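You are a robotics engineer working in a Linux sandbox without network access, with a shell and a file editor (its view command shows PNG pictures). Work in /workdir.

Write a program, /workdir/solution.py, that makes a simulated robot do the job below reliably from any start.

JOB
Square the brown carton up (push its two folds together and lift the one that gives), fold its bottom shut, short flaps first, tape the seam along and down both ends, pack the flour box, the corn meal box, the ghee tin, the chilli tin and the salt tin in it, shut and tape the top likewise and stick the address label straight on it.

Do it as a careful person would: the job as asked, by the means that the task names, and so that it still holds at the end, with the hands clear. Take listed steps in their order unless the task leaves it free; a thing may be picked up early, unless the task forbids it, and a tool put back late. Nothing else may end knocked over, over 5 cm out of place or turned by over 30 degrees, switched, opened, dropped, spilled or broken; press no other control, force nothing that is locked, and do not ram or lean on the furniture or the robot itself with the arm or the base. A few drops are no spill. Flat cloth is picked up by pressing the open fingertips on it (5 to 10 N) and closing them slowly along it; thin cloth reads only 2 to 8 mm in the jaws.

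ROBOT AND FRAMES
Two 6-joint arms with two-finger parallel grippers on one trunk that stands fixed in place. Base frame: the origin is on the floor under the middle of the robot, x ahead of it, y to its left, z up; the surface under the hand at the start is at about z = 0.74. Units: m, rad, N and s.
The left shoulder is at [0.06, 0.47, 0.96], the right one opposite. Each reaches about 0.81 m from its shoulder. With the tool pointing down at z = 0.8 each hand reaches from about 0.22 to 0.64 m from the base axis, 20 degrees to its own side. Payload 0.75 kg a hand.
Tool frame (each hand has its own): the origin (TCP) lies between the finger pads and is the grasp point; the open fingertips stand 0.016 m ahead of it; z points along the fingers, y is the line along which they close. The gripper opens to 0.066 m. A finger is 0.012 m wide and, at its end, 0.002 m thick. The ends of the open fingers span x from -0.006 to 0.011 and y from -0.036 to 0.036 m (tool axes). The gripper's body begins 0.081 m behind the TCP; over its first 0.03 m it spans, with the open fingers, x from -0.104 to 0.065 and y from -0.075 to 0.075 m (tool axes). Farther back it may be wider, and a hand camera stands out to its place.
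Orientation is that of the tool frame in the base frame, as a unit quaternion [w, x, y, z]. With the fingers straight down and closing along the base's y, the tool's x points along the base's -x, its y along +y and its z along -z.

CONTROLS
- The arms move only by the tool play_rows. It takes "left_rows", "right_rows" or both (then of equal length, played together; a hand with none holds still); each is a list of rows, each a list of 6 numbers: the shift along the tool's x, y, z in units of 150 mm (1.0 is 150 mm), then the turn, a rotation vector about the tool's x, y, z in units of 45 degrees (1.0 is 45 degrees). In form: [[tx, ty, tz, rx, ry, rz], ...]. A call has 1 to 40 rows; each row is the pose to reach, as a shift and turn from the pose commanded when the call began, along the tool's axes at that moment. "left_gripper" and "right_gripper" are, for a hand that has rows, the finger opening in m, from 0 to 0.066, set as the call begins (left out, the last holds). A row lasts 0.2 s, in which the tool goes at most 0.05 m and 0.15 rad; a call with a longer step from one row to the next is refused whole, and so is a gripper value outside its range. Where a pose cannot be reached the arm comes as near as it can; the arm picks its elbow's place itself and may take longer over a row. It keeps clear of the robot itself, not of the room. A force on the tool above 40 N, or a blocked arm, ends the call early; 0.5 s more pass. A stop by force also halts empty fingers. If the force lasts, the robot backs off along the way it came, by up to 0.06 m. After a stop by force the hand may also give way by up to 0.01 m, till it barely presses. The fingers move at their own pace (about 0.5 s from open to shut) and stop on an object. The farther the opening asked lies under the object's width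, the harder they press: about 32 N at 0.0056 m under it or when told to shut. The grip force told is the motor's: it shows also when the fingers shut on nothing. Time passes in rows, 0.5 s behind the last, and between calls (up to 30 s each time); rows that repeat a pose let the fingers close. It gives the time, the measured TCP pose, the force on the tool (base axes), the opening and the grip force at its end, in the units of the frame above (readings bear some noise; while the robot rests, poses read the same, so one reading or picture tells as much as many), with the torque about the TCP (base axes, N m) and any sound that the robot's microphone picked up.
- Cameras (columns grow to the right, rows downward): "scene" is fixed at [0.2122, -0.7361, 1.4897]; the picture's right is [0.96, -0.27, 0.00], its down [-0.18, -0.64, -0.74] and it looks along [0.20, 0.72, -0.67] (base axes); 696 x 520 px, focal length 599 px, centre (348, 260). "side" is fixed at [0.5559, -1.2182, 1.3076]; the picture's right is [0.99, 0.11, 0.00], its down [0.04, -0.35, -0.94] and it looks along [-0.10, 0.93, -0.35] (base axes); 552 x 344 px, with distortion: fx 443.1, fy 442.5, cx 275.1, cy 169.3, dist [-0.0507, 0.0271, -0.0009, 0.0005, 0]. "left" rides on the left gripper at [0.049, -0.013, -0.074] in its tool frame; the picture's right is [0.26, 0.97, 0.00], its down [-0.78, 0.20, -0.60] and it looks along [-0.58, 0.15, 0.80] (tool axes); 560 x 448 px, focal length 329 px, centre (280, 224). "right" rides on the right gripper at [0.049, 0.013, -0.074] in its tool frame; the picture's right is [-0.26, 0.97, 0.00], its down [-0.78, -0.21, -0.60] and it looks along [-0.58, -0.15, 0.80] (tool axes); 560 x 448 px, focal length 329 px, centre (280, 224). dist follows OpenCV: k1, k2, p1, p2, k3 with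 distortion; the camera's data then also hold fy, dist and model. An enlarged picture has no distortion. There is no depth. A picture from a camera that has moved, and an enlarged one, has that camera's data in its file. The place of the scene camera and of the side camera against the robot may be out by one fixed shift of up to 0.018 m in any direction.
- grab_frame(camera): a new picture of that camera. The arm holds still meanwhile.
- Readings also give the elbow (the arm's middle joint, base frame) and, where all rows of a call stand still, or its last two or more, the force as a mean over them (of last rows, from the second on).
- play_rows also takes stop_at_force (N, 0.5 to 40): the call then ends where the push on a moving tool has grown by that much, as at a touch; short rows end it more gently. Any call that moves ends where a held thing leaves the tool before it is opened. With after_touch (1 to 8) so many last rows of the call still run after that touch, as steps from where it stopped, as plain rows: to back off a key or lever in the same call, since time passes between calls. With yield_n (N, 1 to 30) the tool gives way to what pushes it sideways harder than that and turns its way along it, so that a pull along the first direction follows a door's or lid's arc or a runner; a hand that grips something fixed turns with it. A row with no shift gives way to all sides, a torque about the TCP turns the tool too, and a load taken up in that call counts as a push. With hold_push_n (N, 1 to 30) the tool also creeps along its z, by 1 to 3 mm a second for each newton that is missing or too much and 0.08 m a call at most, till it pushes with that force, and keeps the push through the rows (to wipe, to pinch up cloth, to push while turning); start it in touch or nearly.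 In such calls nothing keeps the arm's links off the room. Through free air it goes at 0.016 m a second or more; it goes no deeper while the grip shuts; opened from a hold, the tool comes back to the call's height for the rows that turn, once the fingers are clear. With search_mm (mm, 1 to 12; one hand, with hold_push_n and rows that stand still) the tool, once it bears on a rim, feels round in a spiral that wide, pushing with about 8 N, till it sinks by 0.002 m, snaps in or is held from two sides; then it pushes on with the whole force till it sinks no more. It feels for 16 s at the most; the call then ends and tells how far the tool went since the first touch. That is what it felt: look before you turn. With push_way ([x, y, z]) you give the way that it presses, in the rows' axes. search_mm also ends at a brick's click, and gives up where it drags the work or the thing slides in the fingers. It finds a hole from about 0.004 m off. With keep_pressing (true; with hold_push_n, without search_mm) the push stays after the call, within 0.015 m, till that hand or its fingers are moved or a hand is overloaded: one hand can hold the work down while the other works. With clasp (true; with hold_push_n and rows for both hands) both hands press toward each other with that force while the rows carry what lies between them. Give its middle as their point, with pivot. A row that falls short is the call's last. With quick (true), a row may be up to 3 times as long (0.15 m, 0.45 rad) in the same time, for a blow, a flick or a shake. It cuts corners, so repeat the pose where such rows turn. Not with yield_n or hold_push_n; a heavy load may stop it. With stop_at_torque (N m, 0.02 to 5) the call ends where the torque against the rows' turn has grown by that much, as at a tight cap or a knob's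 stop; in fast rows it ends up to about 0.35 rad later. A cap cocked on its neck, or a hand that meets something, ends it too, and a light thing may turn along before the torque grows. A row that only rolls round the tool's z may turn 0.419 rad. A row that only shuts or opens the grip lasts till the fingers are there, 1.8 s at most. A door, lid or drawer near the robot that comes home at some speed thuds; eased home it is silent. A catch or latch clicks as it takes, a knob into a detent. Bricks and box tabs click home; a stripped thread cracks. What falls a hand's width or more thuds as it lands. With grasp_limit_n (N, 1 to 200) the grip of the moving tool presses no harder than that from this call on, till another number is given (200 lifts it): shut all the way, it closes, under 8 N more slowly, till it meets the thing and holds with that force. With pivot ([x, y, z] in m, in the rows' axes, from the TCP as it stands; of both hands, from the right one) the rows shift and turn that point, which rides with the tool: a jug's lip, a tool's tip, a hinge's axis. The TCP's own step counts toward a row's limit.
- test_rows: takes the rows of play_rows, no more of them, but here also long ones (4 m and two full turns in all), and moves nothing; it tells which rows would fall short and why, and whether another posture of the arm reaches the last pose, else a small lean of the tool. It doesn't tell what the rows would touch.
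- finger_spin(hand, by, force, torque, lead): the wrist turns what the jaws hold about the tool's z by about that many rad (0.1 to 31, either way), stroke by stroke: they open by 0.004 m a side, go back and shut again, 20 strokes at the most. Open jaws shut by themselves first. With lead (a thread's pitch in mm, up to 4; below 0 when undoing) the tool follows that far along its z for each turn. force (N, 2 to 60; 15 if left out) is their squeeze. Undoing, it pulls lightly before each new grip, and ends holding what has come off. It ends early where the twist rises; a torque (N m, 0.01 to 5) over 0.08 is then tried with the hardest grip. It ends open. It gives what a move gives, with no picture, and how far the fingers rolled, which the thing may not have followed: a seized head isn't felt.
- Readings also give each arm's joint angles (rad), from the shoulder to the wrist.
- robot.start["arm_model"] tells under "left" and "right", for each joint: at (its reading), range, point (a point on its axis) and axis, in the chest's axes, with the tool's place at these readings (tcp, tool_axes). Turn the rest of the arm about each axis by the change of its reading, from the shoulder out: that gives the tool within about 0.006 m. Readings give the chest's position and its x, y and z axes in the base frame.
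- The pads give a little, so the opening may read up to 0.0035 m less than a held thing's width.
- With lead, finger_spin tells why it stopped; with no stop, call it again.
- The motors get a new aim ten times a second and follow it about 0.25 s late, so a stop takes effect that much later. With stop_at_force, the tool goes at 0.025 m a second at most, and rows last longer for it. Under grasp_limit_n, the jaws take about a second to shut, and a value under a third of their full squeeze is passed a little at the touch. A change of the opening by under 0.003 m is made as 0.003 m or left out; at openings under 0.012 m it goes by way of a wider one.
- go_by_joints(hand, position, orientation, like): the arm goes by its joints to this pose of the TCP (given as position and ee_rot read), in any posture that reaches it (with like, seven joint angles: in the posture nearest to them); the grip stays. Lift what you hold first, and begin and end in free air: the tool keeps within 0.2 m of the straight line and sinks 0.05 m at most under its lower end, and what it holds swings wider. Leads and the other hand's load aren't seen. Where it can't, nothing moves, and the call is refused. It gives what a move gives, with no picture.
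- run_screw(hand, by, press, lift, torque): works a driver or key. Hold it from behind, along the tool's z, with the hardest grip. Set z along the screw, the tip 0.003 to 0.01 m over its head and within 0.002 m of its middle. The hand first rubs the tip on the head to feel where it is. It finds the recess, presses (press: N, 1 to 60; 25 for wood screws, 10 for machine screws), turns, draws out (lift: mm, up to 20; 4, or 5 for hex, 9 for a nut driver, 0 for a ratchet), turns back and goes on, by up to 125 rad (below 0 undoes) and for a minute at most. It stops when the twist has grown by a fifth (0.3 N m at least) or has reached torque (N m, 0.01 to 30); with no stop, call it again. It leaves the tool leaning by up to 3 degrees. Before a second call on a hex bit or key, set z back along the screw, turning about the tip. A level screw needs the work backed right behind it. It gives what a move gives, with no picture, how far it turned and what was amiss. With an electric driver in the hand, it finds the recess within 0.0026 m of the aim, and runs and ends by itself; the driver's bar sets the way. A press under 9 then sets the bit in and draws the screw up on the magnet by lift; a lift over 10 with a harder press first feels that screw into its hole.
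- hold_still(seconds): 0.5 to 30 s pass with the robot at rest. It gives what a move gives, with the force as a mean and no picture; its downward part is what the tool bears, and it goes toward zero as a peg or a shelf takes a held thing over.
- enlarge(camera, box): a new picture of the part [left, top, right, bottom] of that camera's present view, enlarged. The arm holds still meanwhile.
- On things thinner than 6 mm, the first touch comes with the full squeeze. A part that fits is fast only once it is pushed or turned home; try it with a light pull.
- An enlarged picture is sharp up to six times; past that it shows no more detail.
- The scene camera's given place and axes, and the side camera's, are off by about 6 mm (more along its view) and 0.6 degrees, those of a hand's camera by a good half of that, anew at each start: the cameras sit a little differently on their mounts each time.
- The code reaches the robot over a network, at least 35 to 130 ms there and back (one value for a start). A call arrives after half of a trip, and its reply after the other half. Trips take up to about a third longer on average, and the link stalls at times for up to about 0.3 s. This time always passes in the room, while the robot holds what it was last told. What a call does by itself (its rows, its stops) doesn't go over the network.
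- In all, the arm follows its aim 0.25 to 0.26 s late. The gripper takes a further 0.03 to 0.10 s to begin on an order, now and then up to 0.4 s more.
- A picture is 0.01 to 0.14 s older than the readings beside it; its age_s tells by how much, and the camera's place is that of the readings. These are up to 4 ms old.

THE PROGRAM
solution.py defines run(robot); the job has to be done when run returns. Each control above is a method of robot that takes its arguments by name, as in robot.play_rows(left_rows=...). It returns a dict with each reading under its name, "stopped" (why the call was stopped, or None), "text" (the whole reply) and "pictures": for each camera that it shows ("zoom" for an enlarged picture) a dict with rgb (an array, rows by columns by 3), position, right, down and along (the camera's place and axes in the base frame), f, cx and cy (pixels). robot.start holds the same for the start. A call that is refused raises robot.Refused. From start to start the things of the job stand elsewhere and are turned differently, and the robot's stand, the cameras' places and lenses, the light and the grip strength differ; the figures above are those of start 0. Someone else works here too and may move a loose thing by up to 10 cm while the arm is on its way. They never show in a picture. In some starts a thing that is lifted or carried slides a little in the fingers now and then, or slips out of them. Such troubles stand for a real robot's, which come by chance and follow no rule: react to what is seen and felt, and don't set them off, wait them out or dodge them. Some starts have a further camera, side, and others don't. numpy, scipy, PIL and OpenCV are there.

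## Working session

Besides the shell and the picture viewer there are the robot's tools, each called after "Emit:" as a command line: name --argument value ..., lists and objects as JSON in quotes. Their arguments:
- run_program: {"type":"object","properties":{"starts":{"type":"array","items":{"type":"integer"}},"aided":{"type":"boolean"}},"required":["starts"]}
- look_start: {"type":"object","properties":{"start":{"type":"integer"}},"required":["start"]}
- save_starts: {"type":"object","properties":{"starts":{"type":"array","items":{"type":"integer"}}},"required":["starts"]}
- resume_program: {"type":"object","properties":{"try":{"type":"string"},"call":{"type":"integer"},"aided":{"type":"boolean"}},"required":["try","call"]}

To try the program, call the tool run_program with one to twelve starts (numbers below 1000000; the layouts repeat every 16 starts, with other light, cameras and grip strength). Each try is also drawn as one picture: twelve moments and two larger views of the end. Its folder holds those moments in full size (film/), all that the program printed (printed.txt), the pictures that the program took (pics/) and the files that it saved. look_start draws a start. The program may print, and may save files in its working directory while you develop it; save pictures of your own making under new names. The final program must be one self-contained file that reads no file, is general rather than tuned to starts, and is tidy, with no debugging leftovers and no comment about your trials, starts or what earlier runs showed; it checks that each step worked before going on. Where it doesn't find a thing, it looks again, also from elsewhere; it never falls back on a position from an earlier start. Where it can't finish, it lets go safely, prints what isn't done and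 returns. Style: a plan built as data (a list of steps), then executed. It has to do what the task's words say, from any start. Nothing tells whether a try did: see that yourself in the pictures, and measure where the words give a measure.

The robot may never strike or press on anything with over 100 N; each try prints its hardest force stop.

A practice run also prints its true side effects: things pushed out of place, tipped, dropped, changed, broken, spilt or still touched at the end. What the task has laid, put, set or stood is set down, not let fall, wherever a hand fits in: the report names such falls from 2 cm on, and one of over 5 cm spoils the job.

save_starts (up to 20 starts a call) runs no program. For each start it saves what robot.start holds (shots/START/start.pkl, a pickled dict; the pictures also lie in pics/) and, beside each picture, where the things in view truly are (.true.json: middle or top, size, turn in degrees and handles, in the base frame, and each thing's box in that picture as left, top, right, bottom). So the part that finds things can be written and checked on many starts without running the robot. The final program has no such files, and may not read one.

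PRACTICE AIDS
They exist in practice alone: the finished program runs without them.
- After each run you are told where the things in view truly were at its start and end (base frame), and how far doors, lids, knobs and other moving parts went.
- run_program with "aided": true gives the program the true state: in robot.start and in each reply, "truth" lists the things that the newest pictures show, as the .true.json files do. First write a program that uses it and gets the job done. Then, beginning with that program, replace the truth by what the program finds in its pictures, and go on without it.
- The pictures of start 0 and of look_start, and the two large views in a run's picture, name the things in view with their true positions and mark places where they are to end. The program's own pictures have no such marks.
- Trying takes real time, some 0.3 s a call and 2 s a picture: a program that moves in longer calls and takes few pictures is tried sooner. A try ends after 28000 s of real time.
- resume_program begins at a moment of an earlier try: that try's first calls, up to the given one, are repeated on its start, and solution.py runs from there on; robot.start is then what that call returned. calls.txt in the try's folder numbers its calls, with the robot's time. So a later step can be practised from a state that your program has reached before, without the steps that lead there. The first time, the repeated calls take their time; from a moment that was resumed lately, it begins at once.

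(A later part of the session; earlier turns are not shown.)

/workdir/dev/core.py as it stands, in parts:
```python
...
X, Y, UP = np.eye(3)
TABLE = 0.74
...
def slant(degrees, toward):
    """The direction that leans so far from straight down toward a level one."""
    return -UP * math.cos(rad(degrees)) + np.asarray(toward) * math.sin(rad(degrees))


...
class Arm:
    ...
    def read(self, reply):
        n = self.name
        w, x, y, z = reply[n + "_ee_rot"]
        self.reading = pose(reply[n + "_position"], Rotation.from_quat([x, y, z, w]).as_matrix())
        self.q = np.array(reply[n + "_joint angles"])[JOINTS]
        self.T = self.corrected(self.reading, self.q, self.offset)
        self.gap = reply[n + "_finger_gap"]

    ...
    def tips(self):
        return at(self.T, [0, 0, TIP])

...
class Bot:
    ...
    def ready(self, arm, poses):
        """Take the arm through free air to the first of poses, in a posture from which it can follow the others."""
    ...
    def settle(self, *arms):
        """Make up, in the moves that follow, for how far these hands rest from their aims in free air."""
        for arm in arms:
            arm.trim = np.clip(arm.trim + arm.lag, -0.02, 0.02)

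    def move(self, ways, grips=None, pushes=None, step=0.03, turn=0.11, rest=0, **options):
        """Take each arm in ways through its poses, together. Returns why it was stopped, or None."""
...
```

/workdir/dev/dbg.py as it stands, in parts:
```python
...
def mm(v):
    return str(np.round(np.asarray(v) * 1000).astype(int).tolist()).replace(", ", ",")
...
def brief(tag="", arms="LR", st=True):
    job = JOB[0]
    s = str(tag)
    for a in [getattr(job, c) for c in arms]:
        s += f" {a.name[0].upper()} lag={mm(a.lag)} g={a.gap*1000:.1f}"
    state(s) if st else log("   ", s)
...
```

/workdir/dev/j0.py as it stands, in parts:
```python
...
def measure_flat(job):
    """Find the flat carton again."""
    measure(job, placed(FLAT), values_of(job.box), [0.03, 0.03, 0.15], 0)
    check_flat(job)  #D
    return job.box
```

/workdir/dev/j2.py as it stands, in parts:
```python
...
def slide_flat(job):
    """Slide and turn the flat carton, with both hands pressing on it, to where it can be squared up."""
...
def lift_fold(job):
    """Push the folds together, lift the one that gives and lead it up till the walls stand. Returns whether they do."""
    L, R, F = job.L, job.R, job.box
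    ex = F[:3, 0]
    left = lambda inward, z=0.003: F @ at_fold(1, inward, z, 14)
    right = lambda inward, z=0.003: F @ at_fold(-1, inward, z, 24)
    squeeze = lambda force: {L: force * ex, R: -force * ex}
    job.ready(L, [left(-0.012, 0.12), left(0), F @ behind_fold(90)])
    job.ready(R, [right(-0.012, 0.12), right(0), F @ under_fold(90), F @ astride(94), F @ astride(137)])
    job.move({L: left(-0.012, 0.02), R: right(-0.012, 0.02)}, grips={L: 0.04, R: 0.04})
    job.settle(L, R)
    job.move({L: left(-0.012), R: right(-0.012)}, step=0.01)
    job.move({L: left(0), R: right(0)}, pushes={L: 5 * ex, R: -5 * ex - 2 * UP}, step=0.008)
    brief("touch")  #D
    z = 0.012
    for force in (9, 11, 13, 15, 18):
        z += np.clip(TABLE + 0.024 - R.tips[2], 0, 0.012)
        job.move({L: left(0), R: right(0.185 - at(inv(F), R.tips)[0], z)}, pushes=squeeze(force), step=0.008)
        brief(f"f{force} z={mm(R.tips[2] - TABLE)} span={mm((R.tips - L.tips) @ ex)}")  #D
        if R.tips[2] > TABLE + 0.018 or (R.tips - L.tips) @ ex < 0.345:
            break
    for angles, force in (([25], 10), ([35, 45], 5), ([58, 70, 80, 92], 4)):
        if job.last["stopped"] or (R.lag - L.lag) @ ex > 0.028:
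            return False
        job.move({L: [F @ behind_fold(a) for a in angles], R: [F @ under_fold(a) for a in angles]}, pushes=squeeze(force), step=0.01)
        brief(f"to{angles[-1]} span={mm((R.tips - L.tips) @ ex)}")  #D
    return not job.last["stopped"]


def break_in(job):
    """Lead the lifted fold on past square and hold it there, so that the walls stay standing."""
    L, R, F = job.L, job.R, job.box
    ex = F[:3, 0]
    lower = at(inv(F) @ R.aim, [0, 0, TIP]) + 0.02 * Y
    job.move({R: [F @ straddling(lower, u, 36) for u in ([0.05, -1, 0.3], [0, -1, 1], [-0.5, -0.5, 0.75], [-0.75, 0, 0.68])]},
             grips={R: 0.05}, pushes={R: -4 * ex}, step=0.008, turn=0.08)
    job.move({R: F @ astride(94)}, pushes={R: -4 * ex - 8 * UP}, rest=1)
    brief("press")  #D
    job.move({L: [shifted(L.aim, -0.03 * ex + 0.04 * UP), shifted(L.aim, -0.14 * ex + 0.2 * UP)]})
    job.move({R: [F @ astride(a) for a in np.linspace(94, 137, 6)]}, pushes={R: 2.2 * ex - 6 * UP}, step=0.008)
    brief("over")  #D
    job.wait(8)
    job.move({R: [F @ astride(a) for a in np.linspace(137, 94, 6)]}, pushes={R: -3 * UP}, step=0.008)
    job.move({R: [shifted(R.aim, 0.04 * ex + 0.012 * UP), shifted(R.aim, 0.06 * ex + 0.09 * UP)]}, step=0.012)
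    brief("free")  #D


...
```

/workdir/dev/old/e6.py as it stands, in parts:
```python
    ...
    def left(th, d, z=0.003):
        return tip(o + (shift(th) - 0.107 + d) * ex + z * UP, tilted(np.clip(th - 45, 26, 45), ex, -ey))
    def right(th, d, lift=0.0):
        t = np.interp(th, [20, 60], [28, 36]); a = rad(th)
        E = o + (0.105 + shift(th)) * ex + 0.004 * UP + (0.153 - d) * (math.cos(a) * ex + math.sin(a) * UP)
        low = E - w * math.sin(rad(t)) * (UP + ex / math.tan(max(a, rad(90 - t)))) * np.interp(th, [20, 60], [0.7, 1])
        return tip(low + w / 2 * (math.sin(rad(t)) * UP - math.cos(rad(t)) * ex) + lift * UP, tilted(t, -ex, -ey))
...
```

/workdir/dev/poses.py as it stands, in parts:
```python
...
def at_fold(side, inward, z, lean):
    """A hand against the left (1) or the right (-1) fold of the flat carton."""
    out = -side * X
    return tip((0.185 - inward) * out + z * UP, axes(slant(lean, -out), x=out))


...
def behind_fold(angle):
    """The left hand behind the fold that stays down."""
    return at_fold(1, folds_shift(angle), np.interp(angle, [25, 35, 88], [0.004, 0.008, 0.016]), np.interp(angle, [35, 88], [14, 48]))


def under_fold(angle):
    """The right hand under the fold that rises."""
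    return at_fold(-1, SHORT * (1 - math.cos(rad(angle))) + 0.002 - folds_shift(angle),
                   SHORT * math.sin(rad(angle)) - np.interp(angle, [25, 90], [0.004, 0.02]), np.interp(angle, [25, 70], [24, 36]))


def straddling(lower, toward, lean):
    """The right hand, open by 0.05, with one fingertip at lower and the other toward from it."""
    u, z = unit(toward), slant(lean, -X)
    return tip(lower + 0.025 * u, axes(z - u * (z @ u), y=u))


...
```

```bash
cd /workdir/dev && cat vis.py; ./lg 090 | sed -n '1,200p' | tail -60
```

```text
# ---------------------------------------------------------------- pictures

def ramp(v, low, high):
    return np.clip((v - low) / (high - low), 0, 1)


class View:
    """A picture, its colours measured against grey, and its camera."""

    def __init__(self, picture, arm=None):
        self.rgb, self.arm = picture["rgb"], arm
        self.camera = camera_pose(picture)
        self.f, self.centre = picture["f"], np.array([picture["cx"], picture["cy"]])
        if arm is not None:
            self.reading, self.q, self.mount = arm.reading, arm.q, inv(arm.reading) @ self.camera
            self.camera = self.placed(arm.offset, arm.lens)
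        smooth = cv2.GaussianBlur(self.rgb.astype(np.float32), (0, 0), 0.8)
        r, g, b = np.moveaxis(np.log(smooth + 8), 2, 0)
        light, warm, green = smooth.mean(2), r - b, g - (r + b) / 2
        grey = (np.abs(warm - 0.03) < 0.2) & (np.abs(green) < 0.08) & (light > 70) & (light < 240)
        usual = [np.median(v[grey]) for v in (light, warm, green)] if grey.sum() > 500 else [130.0, 0.0, 0.0]
        self.light, self.warm, self.green = light / usual[0], warm - usual[1], green - usual[2]
        dark = (self.light < 0.55) & (np.abs(self.warm) < 0.17) & (np.abs(self.green) < 0.08) | (smooth.max(2) < 0.38 * usual[0])
        self.hidden = cv2.dilate(cv2.morphologyEx(dark.astype(np.uint8), cv2.MORPH_OPEN, np.ones((7, 7))), np.ones((7, 7)))

    def placed(self, offset, lens):
        """The pose of a hand's camera if the joints' readings and its mount are out by so much."""
        return self.arm.corrected(self.reading, self.q, offset) @ twist(lens) @ self.mount

    def colour(self, name):
        """How much (0 to 1) each pixel has of this colour."""
        w, g = self.warm, self.green
        if name == "brown":
            return ramp(w, 0.12, 0.42) * ramp(g + 0.06 * w, -0.06, -0.02) * ramp(0.25 * w - g, -0.05, -0.01)
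        if name == "orange":
            return ramp(w, 0.66, 0.9) * ramp(g, -0.08, -0.03) * ramp(0.26 * w - g, -0.02, 0.03)
        if name == "red":
            return ramp(w, 0.15, 0.55) * ramp(-g - 0.15 * w, -0.02, 0.04)
        if name == "yellow":
            return ramp(w, 0.3, 0.9) * ramp(g - 0.25 * w, -0.02, 0.03)
        if name == "blue":
            return ramp(-w, 0.12, 0.45) * ramp(-g, -0.25, -0.15)
        if name == "green":
            return ramp(g - 1.2 * np.maximum(w, 0), 0.1, 0.3)
        coarse = cv2.resize(self.light, None, fx=0.125, fy=0.125, interpolation=cv2.INTER_AREA)
        n = 1 + 2 * math.ceil(0.006 * self.f / max(self.camera[2, 3] - TABLE - 0.06, 0.1))
        filled = cv2.morphologyEx(coarse, cv2.MORPH_CLOSE, np.ones((5, 5)))
        around = cv2.dilate(cv2.morphologyEx(filled, cv2.MORPH_OPEN, cv2.getStructuringElement(cv2.MORPH_ELLIPSE, (n, n))), np.ones((5, 5)))
        around = cv2.resize(np.maximum(around, 0.9), self.light.shape[::-1])
        return ramp(self.light / around, 1.0, 1.3) * ramp(-np.hypot(w, g), -0.35, -0.25)

    def pixels(self, points, camera=None):
        p = at(inv(self.camera if camera is None else camera), points)
        return self.centre + self.f * p[..., :2] / np.maximum(p[..., 2:], 0.02)

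    def ground(self, pixels, z):
        """Where the rays through these pixels meet the height z."""
        u = (np.asarray(pixels, float) - self.centre) / self.f
        d = np.concatenate([u, np.ones_like(u[..., :1])], -1) @ self.camera[:3, :3].T
        return self.camera[:3, 3] + d * (z - self.camera[2, 3]) / np.minimum(d[..., 2:], -1e-3)

    def sample(self, image, pixels, outside=0.0):
        u = np.asarray(pixels, np.float32)
        values = map_coordinates(image, [u[..., 1].ravel(), u[..., 0].ravel()], np.float32, order=1, cval=outside)
        return values.reshape(u.shape[:-1])

    def cover(self, solids, shrink=1, camera=None):
        """The picture of convex solids, and the pixels of their corners."""
        image = np.zeros([n // shrink for n in self.rgb.shape[:2]], np.uint8)
        u = self.pixels(np.concatenate(solids), camera)
        fixed = np.round(np.clip((u + 0.5) / shrink - 0.5, -4000, 4000) * 8).astype(np.int32)
        for corners in np.split(fixed, np.cumsum([len(solid) for solid in solids])[:-1]):
            cv2.fillConvexPoly(image, cv2.convexHull(corners), 1, shift=3)
        return image, u

    def outline(self, solids, camera=None, spacing=5):
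        """Points along the outline of convex solids: the two corners that each lies between, its share, its normal."""
        cover, u = self.cover(solids, 1, camera)
        rims, first = [], 0
        for solid in solids:
            hull = first + cv2.convexHull(u[first:first + len(solid)].astype(np.float32), returnPoints=False)[:, 0]
            rims += zip(hull, np.roll(hull, -1))
            first += len(solid)
        rows = []
        for i, j in rims:
            length = np.linalg.norm(u[j] - u[i])
            n = min(200, int(length / spacing + 0.7))
            rows += [(i, j, (k + 0.5) / n, (u[j, 1] - u[i, 1]) / length, (u[i, 0] - u[j, 0]) / length) for k in range(n)]
        rows = np.array(rows).reshape(-1, 5)
        i, j, t, normal = rows[:, 0].astype(int), rows[:, 1].astype(int), rows[:, 2:3], rows[:, 3:]
        p = u[i] * (1 - t) + u[j] * t
        free = sum(self.sample(cover, p + d * normal, 1) for d in (1.8, 4.5)) < 0.5
        free &= self.sample(cover, p - 3 * normal) > 0.5
        return i[free], j[free], t[free], normal[free]

    def edges(self, mask, points, normals, reach):
        """How far along each normal the mask ends, how sharply, and whether that place can be seen."""
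        d = np.arange(-reach - 3, reach + 4)
        line = points[:, None] + d[:, None] * normals[:, None]
        profile, blind = self.sample(mask, line), self.sample(self.hidden, line, 1) > 0
        part = lambda v, k: v[:, 3 + k:v.shape[1] - 3 + k]
        fall = sum(w * (part(profile, -k) - part(profile, k)) for k, w in ((1, 0.4), (2, 0.35), (3, 0.25)))
        fall[part(blind, 0) | part(blind, 2) | part(blind, -2)] = 0
        best = np.argmax(fall * (1 - 0.4 * (d[3:-3] / reach) ** 2), 1)
        a, b, c = (fall[np.arange(len(best)), np.clip(best + k, 0, 2 * reach)] for k in (-1, 0, 1))
        fine = np.clip(0.5 * (a - c) / np.minimum(a - 2 * b + c, -1e-3), -0.5, 0.5)
        return best - reach + fine, b, ~blind[:, reach + 3]


def fit(shape, guess, doubt, views, masks, reaches=(14, 10, 7, 5, 4, 4), cameras=None, start=None):
    """Adjust the values of a shape till its outline lies on the masks' edges; doubt is how far each may be from guess.

    Returns the values, the share of the visible outline that lies on an edge, and the number of such points."""
    guess, doubt = np.array(guess, float), np.array(doubt, float)
    cameras = cameras or (lambda values: [view.camera for view in views])
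    x = guess if start is None else np.array(start, float)
    for reach in reaches:
        solids, places = shape(x), cameras(x)
        varied = [(np.concatenate(shape(x + d)), cameras(x + d)) for d in 1e-3 * np.diag(doubt)]
        slopes, offsets, weights, visible = [], [], [], 0
        for k, (view, mask) in enumerate(zip(views, masks)):
            i, j, t, normal = view.outline(solids, places[k])
            u = np.array([view.pixels(corners, moved[k]) for corners, moved in [(np.concatenate(solids), places)] + varied])
            p = u[:, i] * (1 - t) + u[:, j] * t
            offset, sharpness, seen = view.edges(mask, p[0], normal, reach)
            slopes.append(1e3 * ((p[1:] - p[0]) * normal).sum(2).T)
            offsets.append(offset)
            weights.append(ramp(sharpness, 0.15, 0.45))
            visible += seen.sum()
        J, offset, weight = np.concatenate(slopes), np.concatenate(offsets), np.concatenate(weights)
        step = np.zeros(len(x))
        for width in (reach, 0.6 * reach, 0.4 * reach):
            w = weight / (1 + ((offset - J @ step) / width) ** 2) ** 2 / (0.75 * reach) ** 2
            step = np.linalg.solve(J.T @ (J * w[:, None]) + np.eye(len(x)), J.T @ (w * offset) - (x - guess) / doubt)
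        x = x + step * doubt
    good = int(((np.abs(offset - J @ step) < 2.2) & (weight > 0.3)).sum())
    return x, good / max(visible, 1), good


def search(shape, seeds, strides, views, masks, keep=3):
    """The values, starting from the best few seeds, at which a shape covers most of the masks and least of the rest."""
    gains = [cv2.resize((2 * mask - 1) * (1 - view.hidden), None, fx=0.25, fy=0.25, interpolation=cv2.INTER_AREA)
             for view, mask in zip(views, masks)]

    def score(x):
        solids = shape(x)
        return sum(float(gain[view.cover(solids, 4)[0] > 0].sum()) for view, gain in zip(views, gains))

    found = []
    for best, x in sorted(((score(x), tuple(x)) for x in np.array(seeds, float)), reverse=True)[:keep]:
        steps = np.diag(strides)[np.nonzero(strides)]
        for scale in (1, 1, 0.5, 0.25):
            for _ in range(12):
                nearby = max((score(x + d), tuple(x + d)) for d in scale * np.vstack([steps, -steps]))
                if nearby[0] <= best:
                    break
                best, x = nearby
        found.append((best, x))
    return [np.array(x) for _, x in sorted(found, reverse=True)]


def blobs(views, masks, z, size):
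    """Where patches of the masks, about size across, lie if they are at the height z."""
    places = []
    for view, mask in zip(views, masks):
        solid = cv2.morphologyEx((mask > 0.5).astype(np.uint8), cv2.MORPH_CLOSE, np.ones((5, 5)))
        _, _, stats, middles = cv2.connectedComponentsWithStats(solid)
        for area, p in zip(stats[1:, 4], view.ground(middles[1:], z)):
            across = math.sqrt(area) * np.linalg.norm(p - view.camera[:3, 3]) / view.f
            if 0.35 * size < across < 3 * size and 0.1 < p[0] < 0.9 and abs(p[1]) < 0.85:
                places.append(p[:2])
    return places


# ---------------------------------------------------------------- shapes

LONG, SHORT, FLAP, BOARD, INSET = 0.21, 0.15, 0.077, 0.0036, 0.002
HINGE = {"long": 0.0505, "short": 0.0465}
CUBE = np.array([[i, j, k] for i in (0, 1) for j in (0, 1) for k in (0, 1)], float)
LYING = np.column_stack([X, UP, -Y])


def block(corner, *sides):
    return corner + CUBE @ np.array(sides)


def slab(middle, size):
    return np.asarray(middle) + (CUBE - 0.5) * size


def drum(x, y, radius, low, high, corners=20):
    return np.array([[x, y, z] + radius * heading(a) for a in np.arange(corners) * 2 * math.pi / corners for z in (low, high)])


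def carton(upper, lower, shear=0.0, stance=np.eye(3)):
    """The boards of the carton as it rests on the table.

    upper and lower are the flaps' angles, inward, at the walls toward -y, +x, +y and -x; shear leans the short walls."""
    across = SHORT * heading(math.pi / 2 - shear)
    posts = np.array([0 * X, LONG * X, LONG * X + across, across]) - (LONG * X + across) / 2
    boards = []
    for k, kind in enumerate(("long", "short") * 2):
        a, side = posts[k], posts[(k + 1) % 4] - posts[k]
        u, h = unit(side), HINGE[kind]
        out = np.array([u[1], -u[0], 0])
        boards.append(block(a - h * UP, side, BOARD * out, 2 * h * UP))
        for way, angle in ((UP, upper[k]), (-UP, lower[k])):
            c, s = math.cos(angle), math.sin(angle)
            n = c * out + s * way
            boards.append(block(a + INSET * u + h * way + BOARD / 2 * (out - n), side - 2 * INSET * u, BOARD * n, FLAP * (c * way - s * out)))
    boards = np.array(boards) @ stance.T
    return boards - boards[..., 2].min() * UP


def placed(solids):
    """The shape of solids that stand on the table at x, y and yaw."""
    return lambda v: [at(level([v[0], v[1], TABLE], v[2]), solid) for solid in solids]


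FLAT = carton([0] * 4, [0] * 4, rad(88), LYING)
GUN_RED = [slab([-0.0893, -0.0167, 0], [0.1285, 0.021, 0.03]), drum(0.0353, 0.0100, 0.037, 0.024, 0.0255)]
Thing = collections.namedtuple("Thing", "colour solids size turns")
THINGS = {
    "flour box": Thing("blue", [slab([0, 0, 0.021], [0.10, 0.054, 0.042])], (0.10, 0.054, 0.042), range(0, 180, 30)),
    "corn meal box": Thing("yellow", [slab([0, 0, 0.021], [0.10, 0.054, 0.042])], (0.10, 0.054, 0.042), range(0, 180, 30)),
    "ghee tin": Thing("green", [drum(0, 0, 0.0245, 0.041, 0.042)], (0.054, 0.054, 0.042), [0]),
    "chilli tin": Thing("red", [drum(0, 0, 0.0205, 0.035, 0.036)], (0.046, 0.046, 0.036), [0]),
    "salt tin": Thing("white", [drum(0, 0, 0.0215, 0.035, 0.036)], (0.046, 0.046, 0.036), [0]),
    "tape gun": Thing("red", [solid + 0.029 * UP for solid in GUN_RED], (0.307, 0.075, 0.058), range(0, 360, 20)),
    "label": Thing("white", [slab([0, 0, 0.075], [0.114, 0.076, 0.0004])], (0.114, 0.076, 0.075), range(-90, 90, 30)),
}


def seen_as(name, view):
    """The view and the mask in which a thing shows; the label's feeder is dark but hides nothing."""
    if name == "label":
        view = copy.copy(view)
        view.hidden = 0 * view.hidden
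    return view, view.colour(THINGS[name].colour)


def track(name, view, F):
    """The frame of a thing that is thought to be at F, or None if it isn't there."""
    thing, (view, mask) = THINGS[name], seen_as(name, view)
    shape = placed([solid + (F[2, 3] - TABLE) * UP for solid in thing.solids])
    doubt = [0.01, 0.01, 0.05 if len(thing.turns) > 1 else 1e-3]
    x, share, n = fit(shape, [*F[:2, 3], yaw_of(F)], doubt, [view], [mask], (24, 16, 10, 7, 5, 5))
    log("      track", name, mm(x[:2] - F[:2, 3]), round(deg(x[2] - yaw_of(F)), 1), round(share, 2), n, "view", view.n)  #D
    return level([*x[:2], F[2, 3]], x[2]) if share > 0.55 and n > 15 else None


def find(name, views, allowed):
    """The frame of a thing, at a place that is allowed, from the view that shows it best; or None."""
    thing = THINGS[name]
    shape, turning, found = placed(thing.solids), len(thing.turns) > 1, []
    for view, mask in (seen_as(name, view) for view in views):
        seeds = [[*p, rad(a)] for p in blobs([view], [mask], TABLE + thing.size[2], thing.size[1]) if allowed(p) for a in thing.turns]
        for guess in search(shape, seeds, [0.012, 0.012, 0.15 * turning], [view], [mask], 5):
            x, share, n = fit(shape, guess, [0.02, 0.02, 0.2 if turning else 1e-3], [view], [mask], (8, 6, 4, 4, 3))
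            whole = n / max(len(view.outline(shape(x), None)[0]), 1)
            u = (view.pixels(np.concatenate(shape(x))) - view.centre) / view.centre
            if share > 0.7 and whole > 0.6 and n > 12 and np.abs(u).max() < 1.02 and allowed(x[:2]):
                found.append((whole - 0.3 * np.linalg.norm(u.mean(0)), tuple(x)))
    return level([*max(found)[1][:2], TABLE], max(found)[1][2]) if found else None


def table_edge(views, out, span, along, unseen):
    """How far along out the table reaches: the longest straight step in colour within span, or unseen if none shows."""
    ds = np.arange(*span, 0.003)
    grid = ds[:, None, None] * out + np.arange(*along, 0.01)[:, None] * np.abs(np.cross(out, UP)) + TABLE * UP
    steps = np.zeros(len(ds))
    for view in views:
        u = view.pixels(grid)
        grey = (np.hypot(view.warm, view.green) < 0.12) & (view.light > 0.6) & (view.hidden == 0)
        light, warm, table = (view.sample(v, u, np.nan) for v in (np.log(view.light + 0.05), view.warm, grey.astype(np.float32)))
        change = np.nan_to_num(np.hypot(light[4:] - light[:-4], 2 * (warm[4:] - warm[:-4])) * table[:-4])
        steps[2:-2] += (ramp(change, 0.08, 0.25) * (np.nan_to_num(warm[4:]) < 0.42)).sum(1)
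    log("   edge", ds[np.argmax(steps)], steps.max(), np.median(steps))  #D
    return ds[np.argmax(steps)] if steps.max() > 40 + 5 * np.median(steps) else unseen
   spot corn meal box [569,525] off [-6,6] -0.8
   spot ghee tin [295,360] off [-3,4] 
   spot chilli tin [440,641] off [-6,6] 
   spot salt tin [273,472] off [-7,2] 
   spot tape gun [510,-179] off [4,4] 0.8
   spot label [441,-366] off [3,4] 0.1
== 2 make room (call 54, 113 s, view 22)
   site [408,110] -105 [148,24,100,13,61,16]
   site [358,0] 155 [59,16,80,54,12,40]
   site [353,0] 90 [47,95,40,155,93,45]
   site [378,40] 140 [15,38,80,25,13,19]
   site [378,30] 145 [70,13,100,51,63,39]
   site [373,0] 150 [13,100,87,38,50]
== 3 square the carton up (call 54, 113 s, view 22)
    slid L lag=[-7,-3,-3] g=0.0 R lag=[-6,0,-7] g=0.0 Bb=0 C[437,179,742] y-103 t0 Fb=0 L=2 Lb=0 Rb=0 Rt=-0
   measure [414,111] [-104.] 0.96 373 views 22
   flat off by [-1,5] -0.0
    touch L lag=[1,4,-1] g=40.0 R lag=[-1,-1,-2] g=40.0 Bt=0 C[434,177,743] y-104 t1 L=2 Lb=0 Lt=0 Rb=0 Rt=-0
    f9 z=21 span=363 L lag=[2,5,-1] g=40.0 R lag=[-1,0,3] g=40.0 C[433,177,748] y-104 t3 Fb=0 L=2 Lb=0 Lt=0 Rb=0 Rt=-0
    to25 span=360 L lag=[1,-2,0] g=40.0 R lag=[-2,5,4] g=40.0 C[436,184,758] y-104 t8 Fb=0 L=2 Lb=0 Lt=0 Rb=0 Rt=-0
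    to45 span=352 L lag=[-8,-20,1] g=40.0 R lag=[-5,8,4] g=40.0 C[439,181,772] y-104 t14 Fb=0 L=2 Lb=0 Lt=0 Rb=0 Rt=-0
      STOPPED stopped in row 9 (left hand): the arm was blocked (hand on something outside); the commanded pose is now the m 164.2
    to92 span=341 L lag=[0,0,0] g=39.7 R lag=[0,0,0] g=40.0 C[442,146,781] y-103 t20 Fb=0 L=2 Lb=0 Lt=0 Rb=0 Rt=-0
   measure [423,81] [-103.5   88.3] 0.95 400 views 24
    tube Bb=0 C[441,150,742] y-104 t0 Fb=0 Lb=0 Rb=0 Rt=0
    slid L lag=[-6,-4,-6] g=0.0 R lag=[-8,3,-5] g=0.0 Bt=-0 C[436,178,743] y-104 t1 Fb=-0 L=2 Lb=0 Rb=0 Rt=0
   measure [414,112] [-106.] 0.97 374 views 26
   flat off by [-1,5] -0.0
    touch L lag=[-1,5,0] g=39.4 R lag=[-2,0,-2] g=39.7 C[436,177,743] y-106 t0 Ft=0 L=2 Lb=0 Lt=0 Rb=0 Rt=0
    f9 z=20 span=363 L lag=[1,5,0] g=39.7 R lag=[-1,-1,4] g=39.4 C[435,178,747] y-106 t3 Ft=0 L=2 Lb=0 Lt=0 Rb=0 Rt=0
    to25 span=360 L lag=[0,-1,1] g=39.7 R lag=[-1,6,5] g=39.7 C[437,184,757] y-106 t8 Ft=0 L=2 Lb=0 Lt=0 Rb=0 Rt=0
    to45 span=352 L lag=[-8,-22,2] g=39.7 R lag=[-5,6,2] g=39.7 C[440,184,772] y-105 t14 Ft=0 L=2 Lb=0 Lt=0 Rb=0 Rt=0
      STOPPED stopped in row 9 (left hand): the arm was blocked (hand on something outside); the commanded pose is now the m 230.5
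    to92 span=343 L lag=[0,0,0] g=39.1 R lag=[0,0,0] g=39.7 C[441,153,780] y-105 t20 Ft=0 L=2 Lb=0 Lt=0 Rb=0 Rt=0
   measure [418,83] [-105.2   88.5] 0.97 398 views 28
    tube Bb=0 Bt=0 C[439,152,742] y-105 t0 Fb=-0 Lb=0 Rb=-0 Rt=-0
    touch L lag=[1,5,0] g=39.4 R lag=[-1,0,-2] g=39.4 C[438,149,742] y-105 t0 Ft=0 L=2 Lb=0 Lt=0 Rb=-0 Rt=-0
    f9 z=22 span=364 L lag=[0,5,0] g=39.4 R lag=[0,-1,2] g=39.4 C[439,149,748] y-106 t3 Ft=0 L=2 Lb=0 Lt=0 Rb=-0 Rt=-0
    to25 span=360 L lag=[-2,-1,1] g=39.4 R lag=[-1,5,3] g=39.4 C[442,156,758] y-105 t9 Ft=0 L=2 Lb=0 Lt=0 Rb=-0 Rt=-0
    to45 span=352 L lag=[-9,-20,4] g=39.4 R lag=[-3,8,2] g=39.7 C[443,154,771] y-105 t14 Ft=0 L=2 Lb=0 Lt=0 Rb=-0 Rt=-0
      STOPPED stopped in row 9 (left hand): the arm was blocked (hand on something outside); the commanded pose is now the m 272.2
    to92 span=343 L lag=[0,0,0] g=39.4 R lag=[0,0,0] g=39.7 C[445,122,780] y-105 t20 Ft=0 L=2 Lb=0 Lt=0 Rb=-0 Rt=-0
   measure [425,59] [-105.7   76.7] 0.67 227 views 30
    tube Bb=0 Bt=-2 C[444,126,755] y-106 t6 Fb=1 Lb=-1 Rb=0 Rt=1
    slid L lag=[-6,0,-5] g=0.0 R lag=[-10,3,-5] g=0.0 Bt=-0 C[433,177,743] y-104 t1 Fb=0 L=2 Lb=0 Rb=1 Rt=0
   measure [411,113] [-105.3] 0.96 375 views 32
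   flat off by [-1,5] -0.3
    touch L lag=[-6,-11,0] g=40.0 R lag=[0,-3,-1] g=39.4 Bt=-0 C[432,182,742] y-106 t0 L=2 Lb=0 Lt=-1 Rb=1 Rt=0
    f9 z=29 span=340 L lag=[4,16,0] g=39.7 R lag=[5,-13,-5] g=39.7 Bb=-1 C[425,168,742] y-105 t0 L=2 Lb=0 Lt=-1 Rb=1 Rt=0
    to25 span=311 L lag=[12,29,1] g=39.7 R lag=[6,-14,-6] g=39.7 Bb=-1 C[417,154,742] y-105 t0 L=2 Lb=0 Lt=-1 Rb=1 Rt=0
   measure [397,85] [-104.5   88.4] 0.92 374 views 34
    tube Bb=-1 C[417,154,742] y-105 t0 Fb=-0 L=2 Lb=0 Rb=1 Rt=0
Traceback (most recent call last):
  File "solution.py", line 1900, in run
    action(job, *args)
    ~~~~~~^^^^^^^^^^^^
  File "solution.py", line 1335, in square_up
    raise Trouble("the carton would not square up")
<run_path>.Trouble: the carton would not square up
```

```bash
cd /workdir; ls runs | tail -95 | tr '\n' ' '; grep -h -E "^ *(touch|f9|f11|f13|f15|f18|to25|to45|to92)" runs/0[0-8]*/log.txt runs/0[0-8]*/printed.txt 2>/dev/null | cut -c1-220 | tail -70
```

```text
003_start0 004_start4 005_start8 006_start8 007_start8 008_start8 009_start8 010_start8 011_start8 012_start8 013_start8 014_start8 015_start8 016_start8 017_start8 018_start8 019_start8 020_start8 021_start8 022_start3 022_start8 023_start8 024_start8 025_start8 026_start8 027_start8 028_start8 029_start8 030_start8 031_start8 032_start8 033_start8 034_start8 035_start8 036_start8 037_start8 038_start8 039_start8 040_start8 041_start8 042_start8 043_start8 044_start8 045_start8 046_start8 047_start8 048_start8 049_start8 050_start8 051_start8 052_start8 053_start8 054_start8 055_start8 056_start8 057_start8 058_start8 059_start8 060_start8 061_start8 062_start8 063_start8 064_start8 065_start8 066_start8 067_start8 068_start8 069_start8 070_start8 071_start8 072_start8 073_start8 074_start8 075_start8 076_start8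 077_start8 078_start8 079_start8 080_start8 081_start8 082_start8 083_start8 084_start8 085_start2 085_start3 085_start8 086_start2 086_start3 087_start3 088_start1 088_start12 088_start14 088_start15 089_start8 090_start8 touch L p=[400 200 767] e=[0 0 0] F=[1 -2 2] g=0.0 stopped in row 12 (left hand): the force on the tool changed by as much as was asked; the commanded pose now lies on the row's line, as far along as the tool got
f9 th 2.0 C ([444, 176, 747], -91.0, 3) tips [2, 107, 5] [-5, -231, 31] lag [-2, 3, -2] [5, -2, 4] F 16 14 
f11 th 2.0 C ([445, 176, 749], -91.0, 4) tips [2, 107, 5] [-3, -230, 36] lag [-2, 3, -2] [3, -1, 5] F 21 17 
f13 th 2.0 C ([445, 176, 749], -91.0, 4) tips [3, 107, 5] [-3, -230, 37] lag [-3, 3, -2] [3, 0, 4] F 20 17 
f15 th 2.0 C ([445, 176, 749], -91.0, 4) tips [3, 107, 5] [-3, -229, 38] lag [-3, 3, -2] [3, -1, 3] F 20 21 
f18 th 2.0 C ([445, 175, 752], -91.0, 5) tips [3, 106, 5] [-3, -226, 39] lag [-3, 4, -2] [3, -2, 2] F 23 19 
f9 th 2.6 C ([440, 173, 746], -92.0, 2) tips [1, 105, 5] [-2, -261, 21] lag [-1, 5, -2] [2, -1, 3] F 15 12 
f11 th 9.3 C ([441, 173, 742], -92.0, 0) tips [1, 104, 5] [-2, -259, 25] lag [-1, 6, -2] [2, -2, 2] F 19 14 
to25 th 23.8 C ([443, 175, 742], -91.0, 0) tips [2, 107, 5] [6, -248, 61] lag [-2, 3, -2] [-6, 6, -2] F 18 19 
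to45 th 47.6 C ([443, 175, 743], -91.0, 1) tips [4, 109, 7] [6, -212, 110] lag [-4, 1, -4] [-6, 0, -8] F 9 8 
f9 th 2.0 C ([442, 173, 747], -92.0, 3) tips [0, 104, 5] [-2, -261, 22] lag [0, 6, -2] [2, -2, 2] F 16 16 
f11 th 8.7 C ([442, 173, 742], -92.0, 0) tips [1, 104, 6] [-4, -260, 23] lag [-1, 6, -3] [4, -1, 3] F 19 16 
to25 th 24.2 C ([445, 176, 742], -91.0, 0) tips [3, 108, 5] [6, -246, 62] lag [-3, 2, -2] [-6, 4, -3] F 19 17 
to45 th 46.7 C ([445, 176, 743], -91.0, 0) tips [5, 110, 7] [5, -212, 108] lag [-5, 0, -4] [-5, 0, -6] F 9 8 
f9 th 2.1 C ([442, 172, 746], -92.0, 2) tips [1, 103, 5] [-1, -262, 21] lag [-1, 7, -2] [1, -1, 3] F 13 15 
f11 th 8.9 C ([442, 172, 742], -92.0, 0) tips [1, 103, 5] [-2, -260, 24] lag [-1, 7, -2] [2, -1, 3] F 17 17 
to25 th 24.1 C ([446, 176, 742], -91.0, 0) tips [4, 108, 5] [4, -246, 62] lag [-4, 2, -2] [-4, 2, -2] F 15 17 
to45 th 40.8 C ([447, 166, 743], -93.0, 0) tips [10, 101, 7] [-2, -233, 99] lag [-10, -15, -4] [2, -5, -2] F 17 14 
to92 th 41.8 C ([456, 147, 747], -92.0, 2) tips [19, 83, 8] [-3, -245, 114] lag [0, 0, 0] [0, 0, 0] F 1 15 stopped in row 5 (left hand): the force on the tool passed its limit at 40 N (the readings are from after the sto
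f9 th 8.0 C ([440, 174, 743], -91.0, 0) tips [2, 106, 5] [1, -259, 25] lag [-2, 4, -2] [-1, -3, -1] F 17 16 
to25 th 23.9 C ([441, 175, 742], -91.0, 0) tips [2, 107, 5] [5, -247, 61] lag [-2, 3, -1] [-5, 3, -2] F 13 17 
to45 th 43.6 C ([439, 158, 743], -91.0, 1) tips [2, 91, 8] [3, -237, 102] lag [-2, -5, 2] [-3, -1, -5] F 8 13 
to92 th 96.1 C ([438, 42, 747], -91.0, 3) tips [6, -23, 14] [3, -236, 152] lag [-6, -9, 2] [-3, -10, -22] F 17 22 
f9 th 2.0 C ([443, 173, 746], -92.0, 3) tips [2, 104, 5] [-1, -261, 22] lag [-2, 6, -2] [1, -2, 2] F 16 14 
f11 th 8.6 C ([444, 173, 742], -92.0, 0) tips [2, 104, 5] [-3, -260, 23] lag [-2, 6, -2] [3, -1, 3] F 18 15 
to25 th 24.3 C ([446, 176, 742], -91.0, 0) tips [4, 108, 5] [4, -245, 62] lag [-4, 2, -1] [-4, 1, -3] F 11 16 
to45 th 44.4 C ([444, 158, 743], -91.0, 1) tips [2, 91, 7] [3, -235, 104] lag [-2, -5, 2] [-3, -3, -7] F 7 12 
to92 th 95.8 C ([442, 41, 747], -92.0, 3) tips [7, -23, 14] [2, -236, 152] lag [-7, -10, 2] [-2, -10, -22] F 18 21 
f9 th 8.0 C ([441, 173, 742], -91.0, 0) tips [2, 104, 5] [-2, -261, 22] lag [-2, 6, -2] [2, -3, 2] F 11 16 
to25 th 23.7 C ([443, 175, 742], -91.0, 0) tips [3, 107, 5] [5, -248, 61] lag [-3, 3, -1] [-5, 4, -1] F 12 17 
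to45 th 43.7 C ([441, 159, 743], -91.0, 1) tips [3, 92, 7] [1, -236, 102] lag [-3, -6, 2] [-1, -2, -5] F 8 13 
to92 th 96.1 C ([438, 42, 747], -92.0, 3) tips [7, -23, 14] [2, -235, 152] lag [-7, -10, 2] [-2, -10, -22] F 17 21 
f9 th 9.4 C ([442, 174, 742], -91.0, 0) tips [3, 106, 5] [2, -258, 25] lag [-3, 4, -2] [-2, -3, -1] F 12 13 
to25 th 23.8 C ([443, 175, 742], -91.0, 0) tips [3, 107, 5] [5, -248, 61] lag [-3, 3, -1] [-5, 4, -2] F 13 18 
to45 th 43.5 C ([441, 159, 743], -91.0, 1) tips [3, 92, 8] [3, -236, 102] lag [-3, -6, 2] [-3, -2, -5] F 7 14 
to92 th 96.0 C ([439, 41, 747], -91.0, 3) tips [6, -23, 14] [2, -236, 152] lag [-6, -9, 2] [-2, -10, -22] F 16 21 
f15 th 122.6 C ([447, 6, 779], -97.0, 20) tips [-6, 101, 23] [-17, -95, 25] lag [9, 13, -4] [14, -15, -6] F 10 11 
```

```bash
cd /workdir/dev && python3 - <<'EOF'
import re
s=open('j2.py').read()
a=s.index('    job.move({L: left(0), R: right(0)}, pushes={L: 5 * ex')
b=s.index('def break_in')
s=s[:a]+'''    job.move({L: left(0), R: right(0)}, pushes={L: 8 * ex - UP, R: -8 * ex - 2 * UP}, step=0.008, rest=1)
    span = lambda: np.linalg.norm(R.tips - L.tips)
    flat = span()
    brief(f"touch {mm(flat)}")  #D

    def lead(angles, force):
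        job.move({L: [F @ behind_fold(a) for a in angles], R: [F @ under_fold(a) for a in angles]}, pushes=squeeze(force), step=0.01)
        brief(f"to{angles[-1]} span={mm(span())} slack={mm((R.lag - L.lag) @ ex)}")  #D
        return not job.last["stopped"] and (R.lag - L.lag) @ ex < 0.02

    for force in (13, 17, 21):
        job.move({L: left(0), R: right(0, 0.028)}, pushes=squeeze(force), step=0.006, rest=1)
        brief(f"f{force} z={mm(R.tips[2] - TABLE)} span={mm(span())}")  #D
        if span() < 0.348 or not lead([25, 35], 7):
            break
        if span() < flat - 0.009:
            return lead([45], 5) and lead([58, 70, 80, 92], 4)
    return False


'''+s[b:]
open('j2.py','w').write(s)
EOF
./b 'RESUME="090_start8"' 'STOP=6'; grep -n "^5[2-6]" ../runs/090_start8/calls.txt | cut -c1-150
```

```text
52:52 107.7 s play_rows
53:53 107.8 s grab_frame
54:54 112.8 s play_rows
55:55 117.8 s play_rows
56:56 120.3 s play_rows
```

Emit:
resume_program --try "090_start8" --call 54 --aided true

```text
start 8: the program ran to its end; ended at 265 s after 60 calls; force stops 0; side effects: none; picture: runs/091_start8/film.png
truly, at the start (base frame, m): brown carton middle [0.438, 0.176, 0.742], turned -90.0 degrees; flour box middle [0.456, 0.448, 0.761], turned -35.0 degrees; brown carton inside top [0.394, 0.176, 0.818], turned -90.0 degrees; corn meal box middle [0.575, 0.519, 0.761], turned 24.0 degrees; ghee tin middle [0.298, 0.356, 0.761], turned -72.0 degrees; chilli tin middle [0.446, 0.635, 0.758], turned -171.0 degrees; salt tin middle [0.28, 0.47, 0.758], turned 159.0 degrees; address label middle [0.438, -0.37, 0.815], turned -64.0 degrees; brown carton back bottom flap middle [0.35, 0.026, 0.751], turned to 0.0 degrees (shut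 90.0, open 0.0); brown carton right bottom flap middle [0.354, -0.004, 0.744], turned to -0.0 degrees (shut 90.0, open 0.0); brown carton front bottom flap middle [0.349, 0.176, 0.742], turned to 0.0 degrees (shut 90.0, open 0.0); brown carton back wall middle [0.439, 0.026, 0.751], turned to 178.0 degrees (shut 90.0, open 0.0); brown carton left bottom flap middle [0.353, 0.206, 0.748], turned to 0.0 degrees (shut 90.0, open 0.0); brown carton right wall middle [0.439, -0.004, 0.744], turned to 2.0 degrees (shut 90.0, open 0.0); brown carton left wall middle [0.438, 0.206, 0.748], turned to 2.0 degrees (shut 90.0, open 0.0); brown carton back top flap middle [0.527, 0.026, 0.751], turned to 0.0 degrees (shut 90.0, open 0.0)
truly, at the end (base frame, m): brown carton middle [0.415, 0.198, 0.742], turned -99.0 degrees; flour box middle [0.456, 0.448, 0.761], turned -35.0 degrees; brown carton inside top [0.371, 0.206, 0.818], turned -99.0 degrees; corn meal box middle [0.575, 0.519, 0.761], turned 24.0 degrees; ghee tin middle [0.298, 0.356, 0.761], turned -72.0 degrees; chilli tin middle [0.446, 0.635, 0.758], turned -171.0 degrees; salt tin middle [0.28, 0.47, 0.758], turned 159.0 degrees; address label middle [0.438, -0.37, 0.815], turned -64.0 degrees; brown carton left bottom flap middle [0.338, 0.253, 0.782], turned to 0.3 degrees (shut 90.0, open 0.0); brown carton left wall middle [0.422, 0.239, 0.783], turned to 29.8 degrees (shut 90.0, open 0.0); brown carton back bottom flap middle [0.306, 0.085, 0.82], turned to 0.2 degrees (shut 90.0, open 0.0); brown carton front bottom flap middle [0.328, 0.213, 0.742], turned to 0.7 degrees (shut 90.0, open 0.0); brown carton back wall middle [0.394, 0.07, 0.82], turned to 150.2 degrees (shut 90.0, open 0.0); brown carton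 right wall middle [0.387, 0.03, 0.779], turned to 29.8 degrees (shut 90.0, open 0.0); brown carton left top flap middle [0.506, 0.225, 0.783], turned to 0.0 degrees (shut 90.0, open 0.0); brown carton right bottom flap middle [0.304, 0.044, 0.779], turned to 0.1 degrees (shut 90.0, open 0.0)
truly, parts that move: brown carton back bottom flap turns from 90 (shut) to 0 (open) degrees: 0 at the start, 0 to 0.2 on the way, 0.2 at the end; brown carton right bottom flap turns from 90 (shut) to 0 (open) degrees: -0 at the start, -0 to 0.1 on the way, 0.1 at the end; brown carton front bottom flap turns from 90 (shut) to 0 (open) degrees: 0 at the start, 0 to 0.7 on the way, 0.7 at the end; brown carton back wall turns from 90 (shut) to 0 (open) degrees: 178 at the start, 87.1 to 178 on the way, 150.2 at the end; brown carton left bottom flap turns from 90 (shut) to 0 (open) degrees: 0 at the start, 0 to 0.4 on the way, 0.3 at the end; brown carton right wall turns from 90 (shut) to 0 (open) degrees: 2 at the start, 2 to 92.9 on the way, 29.8 at the end; brown carton left wall turns from 90 (shut) to 0 (open) degrees: 2 at the start, 2 to 92.9 on the way, 29.8 at the end; brown carton back top flap turns from 90 (shut) to 0 (open) degrees: 0 at the start, 0 to 0.2 on the way, 0.2 at the end
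EXC ['square_up', 'measure'] the carton could not be measured
```

```bash
cd /workdir/dev && ./lg 091 | head -60
```

```text
/workdir/runs/091_start8
resumed at step 2 112.8 112.8
== 2 make room (call 54, 113 s, view 0)
   site [408,110] -105 [148,24,100,13,61,16]
   site [358,0] 155 [59,16,80,54,12,40]
   site [353,0] 90 [47,95,40,155,93,45]
   site [378,40] 140 [15,38,80,25,13,19]
   site [378,30] 145 [70,13,100,51,63,39]
   site [373,0] 150 [13,100,87,38,50]
== 3 square the carton up (call 54, 113 s, view 0)
    slid L lag=[-5,-4,-3] g=0.0 R lag=[-7,0,-7] g=0.0 Bb=0 C[437,179,742] y-103 t0 Fb=0 L=2 Lb=0 Rb=-0 Rt=-0
   measure [415,111] [-103.9] 0.96 376 views 0
   flat off by [-1,5] 0.1
    touch 364 L lag=[2,3,0] g=40.0 R lag=[0,-3,-2] g=40.0 C[436,179,743] y-104 t0 Fb=0 L=2 Lb=0 Lt=0 Rb=0 Rt=-0
    f13 z=28 span=363 L lag=[1,2,-1] g=40.0 R lag=[-1,-5,0] g=40.0 C[437,179,749] y-104 t4 Fb=0 L=2 Lb=0 Lt=0 Rb=0 Rt=-0
    to35 span=363 slack=-16 L lag=[-2,-10,2] g=40.0 R lag=[1,5,5] g=40.0 C[439,185,765] y-104 t11 Fb=0 L=2 Lb=0 Lt=0 Rb=0 Rt=-0
    f17 z=31 span=363 L lag=[-2,3,-2] g=40.0 R lag=[-1,-6,-3] g=40.0 C[440,179,752] y-104 t4 Fb=0 L=2 Lb=0 Lt=0 Rb=0 Rt=-0
    to35 span=363 slack=-15 L lag=[-5,-11,2] g=40.0 R lag=[0,4,2] g=40.0 C[441,187,766] y-104 t12 Fb=0 L=2 Lb=0 Lt=0 Rb=0 Rt=-0
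      STOPPED stopped in row 10 (left hand): the arm was blocked (hand on something outside); the commanded pose is now the  169.5
    f21 z=34 span=365 L lag=[0,0,0] g=40.0 R lag=[0,0,0] g=40.0 C[439,180,753] y-105 t5 Fb=0 L=2 Lb=0 Lt=0 Rb=0 Rt=-0
    to35 span=311 slack=41 L lag=[5,25,-9] g=40.0 R lag=[3,-16,-20] g=40.0 C[438,176,742] y-104 t0 Fb=0 Ft=0 L=2 Lb=0 Lt=0 Rb=0
   measure [419,108] [-103.9   88.4] 0.98 383 views 2
    tube Bb=0 C[438,176,742] y-104 t0 Fb=0 L=2 Lb=0 Rb=0 Rt=-0
    touch 366 L lag=[-3,2,-1] g=40.0 R lag=[-3,-2,-2] g=40.0 C[438,177,742] y-104 t0 Ft=0 L=2 Lb=0 Lt=0 Rb=0 Rt=-0
    f13 z=27 span=364 L lag=[-3,4,-1] g=40.0 R lag=[-1,-4,1] g=40.0 C[439,176,742] y-104 t0 Ft=0 L=9 Lb=0 Lt=0 Rb=0 Rt=-0
    to35 span=352 slack=-4 L lag=[-5,-2,2] g=40.0 R lag=[2,1,0] g=40.0 C[438,173,743] y-104 t1 Ft=0 L=31 Lb=0 Lt=0 Rb=0 Rt=-0
    to45 span=343 slack=-6 L lag=[-7,-3,1] g=40.0 R lag=[-2,2,-4] g=40.0 C[436,159,745] y-105 t2 Ft=0 L=42 Lb=0 Lt=0 Rb=0 Rt=-0
    to92 span=259 slack=-6 L lag=[-12,-11,0] g=39.7 R lag=[-3,-7,-25] g=39.7 Bt=0 C[410,52,749] y-105 t4 L=93 Lb=0 Lt=0 Rb=0 Rt=-0
    press L lag=[2,8,-1] g=40.0 R lag=[8,3,8] g=49.6 C[391,58,812] y-105 t43 Ft=-0 L=51 Lb=0 Lt=0 Rb=0 Rt=-0
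    over L lag=[4,-7,-1] g=40.0 R lag=[-1,13,7] g=49.9 Bb=0 Bt=0 C[415,198,742] y-99 t0 L=32 Lt=0 Rb=0 Rt=-0
    free L lag=[3,-7,-4] g=40.0 R lag=[5,8,2] g=49.9 Bt=0 C[415,198,742] y-99 t0 Ft=0 L=30 Lb=0 Lt=0 Rt=-0
   measure [386,23] [-99.8  16.8] 0.24 80 views 4
   measure [408,164] [-99.9  31.1] 0.41 139 views 4
   measure [414,192] [-98.9   6.9] 0.38 129 views 6
   measure [366,99] [-99.3  24.1] 0.41 137 views 6
   measure [374,104] [-99.2  38.1] 0.34 108 views 8
   measure [410,176] [-99.7  19.7] 0.44 154 views 8
Traceback (most recent call last):
  File "solution.py", line 1903, in run
    action(job, *args)
    ~~~~~~^^^^^^^^^^^^
  File "solution.py", line 1334, in square_up
    job.shear = measure(job, tube, guess, [0.03, 0.03, 0.15, 0.4], 0.15 * lifted)[3]
                ~~~~~~~^^^^^^^^^^^^^^^^^^^^^^^^^^^^^^^^^^^^^^^^^^^^^^^^^^^^^^^^^^
  File "solution.py", line 800, in measure
    raise Trouble("the carton could not be measured")
<run_path>.Trouble: the carton could not be measured
```

```bash
cd /workdir/dev && cat > /tmp/x1.py <<'EOF'
def after(job):
    slide_flat(job)
    L, R, F = job.L, job.R, job.box
    ex = F[:3, 0]
    squeeze = lambda force: {L: force * ex, R: -force * ex}
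    left = lambda inward, z=0.003: F @ at_fold(1, inward, z, 14)
    for kind, lean in (("astride", 24), ("astride", 10), ("side", 24)):
        if kind == "side": right = lambda inward, z: F @ at_fold(-1, inward, z, lean)
        else: right = lambda inward, z: F @ straddling(np.array([0.181 - inward, 0, z]), slant(90 + lean, -X), lean)
        job.ready(L, [left(-0.012, 0.12), left(0)])
        job.ready(R, [right(-0.012, 0.12), right(0, 0.003)])
        job.move({L: left(-0.012, 0.02), R: right(-0.012, 0.02)}, grips={L: 0.04, R: 0.05 if kind != "side" else 0.04})
        job.settle(L, R)
        for zl, zr, f in ((3, 2, 8), (3, 2, 13), (3, 6, 8), (3, 6, 13), (3, 9, 8), (3, 9, 13), (1, 6, 13), (5, 6, 13), (3, 4, 13)):
            job.move({L: left(-0.012, zl / 1000), R: right(-0.012, zr / 1000)}, step=0.01)
            job.move({L: left(0, zl / 1000), R: right(0, zr / 1000)}, pushes=squeeze(7), step=0.008, rest=1)
            brief(f"{kind} {lean} {zl} {zr} {f} touch")
            job.move({L: left(0, zl / 1000), R: right(0, zr / 1000 + 0.02)}, pushes=squeeze(f), step=0.006, rest=1)
            brief("      lifted")
            job.move({L: left(0, zl / 1000), R: right(0, zr / 1000)}, pushes=squeeze(3), step=0.006)
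        job.move({L: left(-0.012, 0.02), R: right(-0.012, 0.02)})
        job.move({L: left(-0.012, 0.12), R: right(-0.012, 0.12)})
        F = measure_flat(job); ex = F[:3, 0]
EOF
./b 'RESUME="090_start8"' 'STOP=2' "$(cat /tmp/x1.py)"
```

```text
(no output)
```

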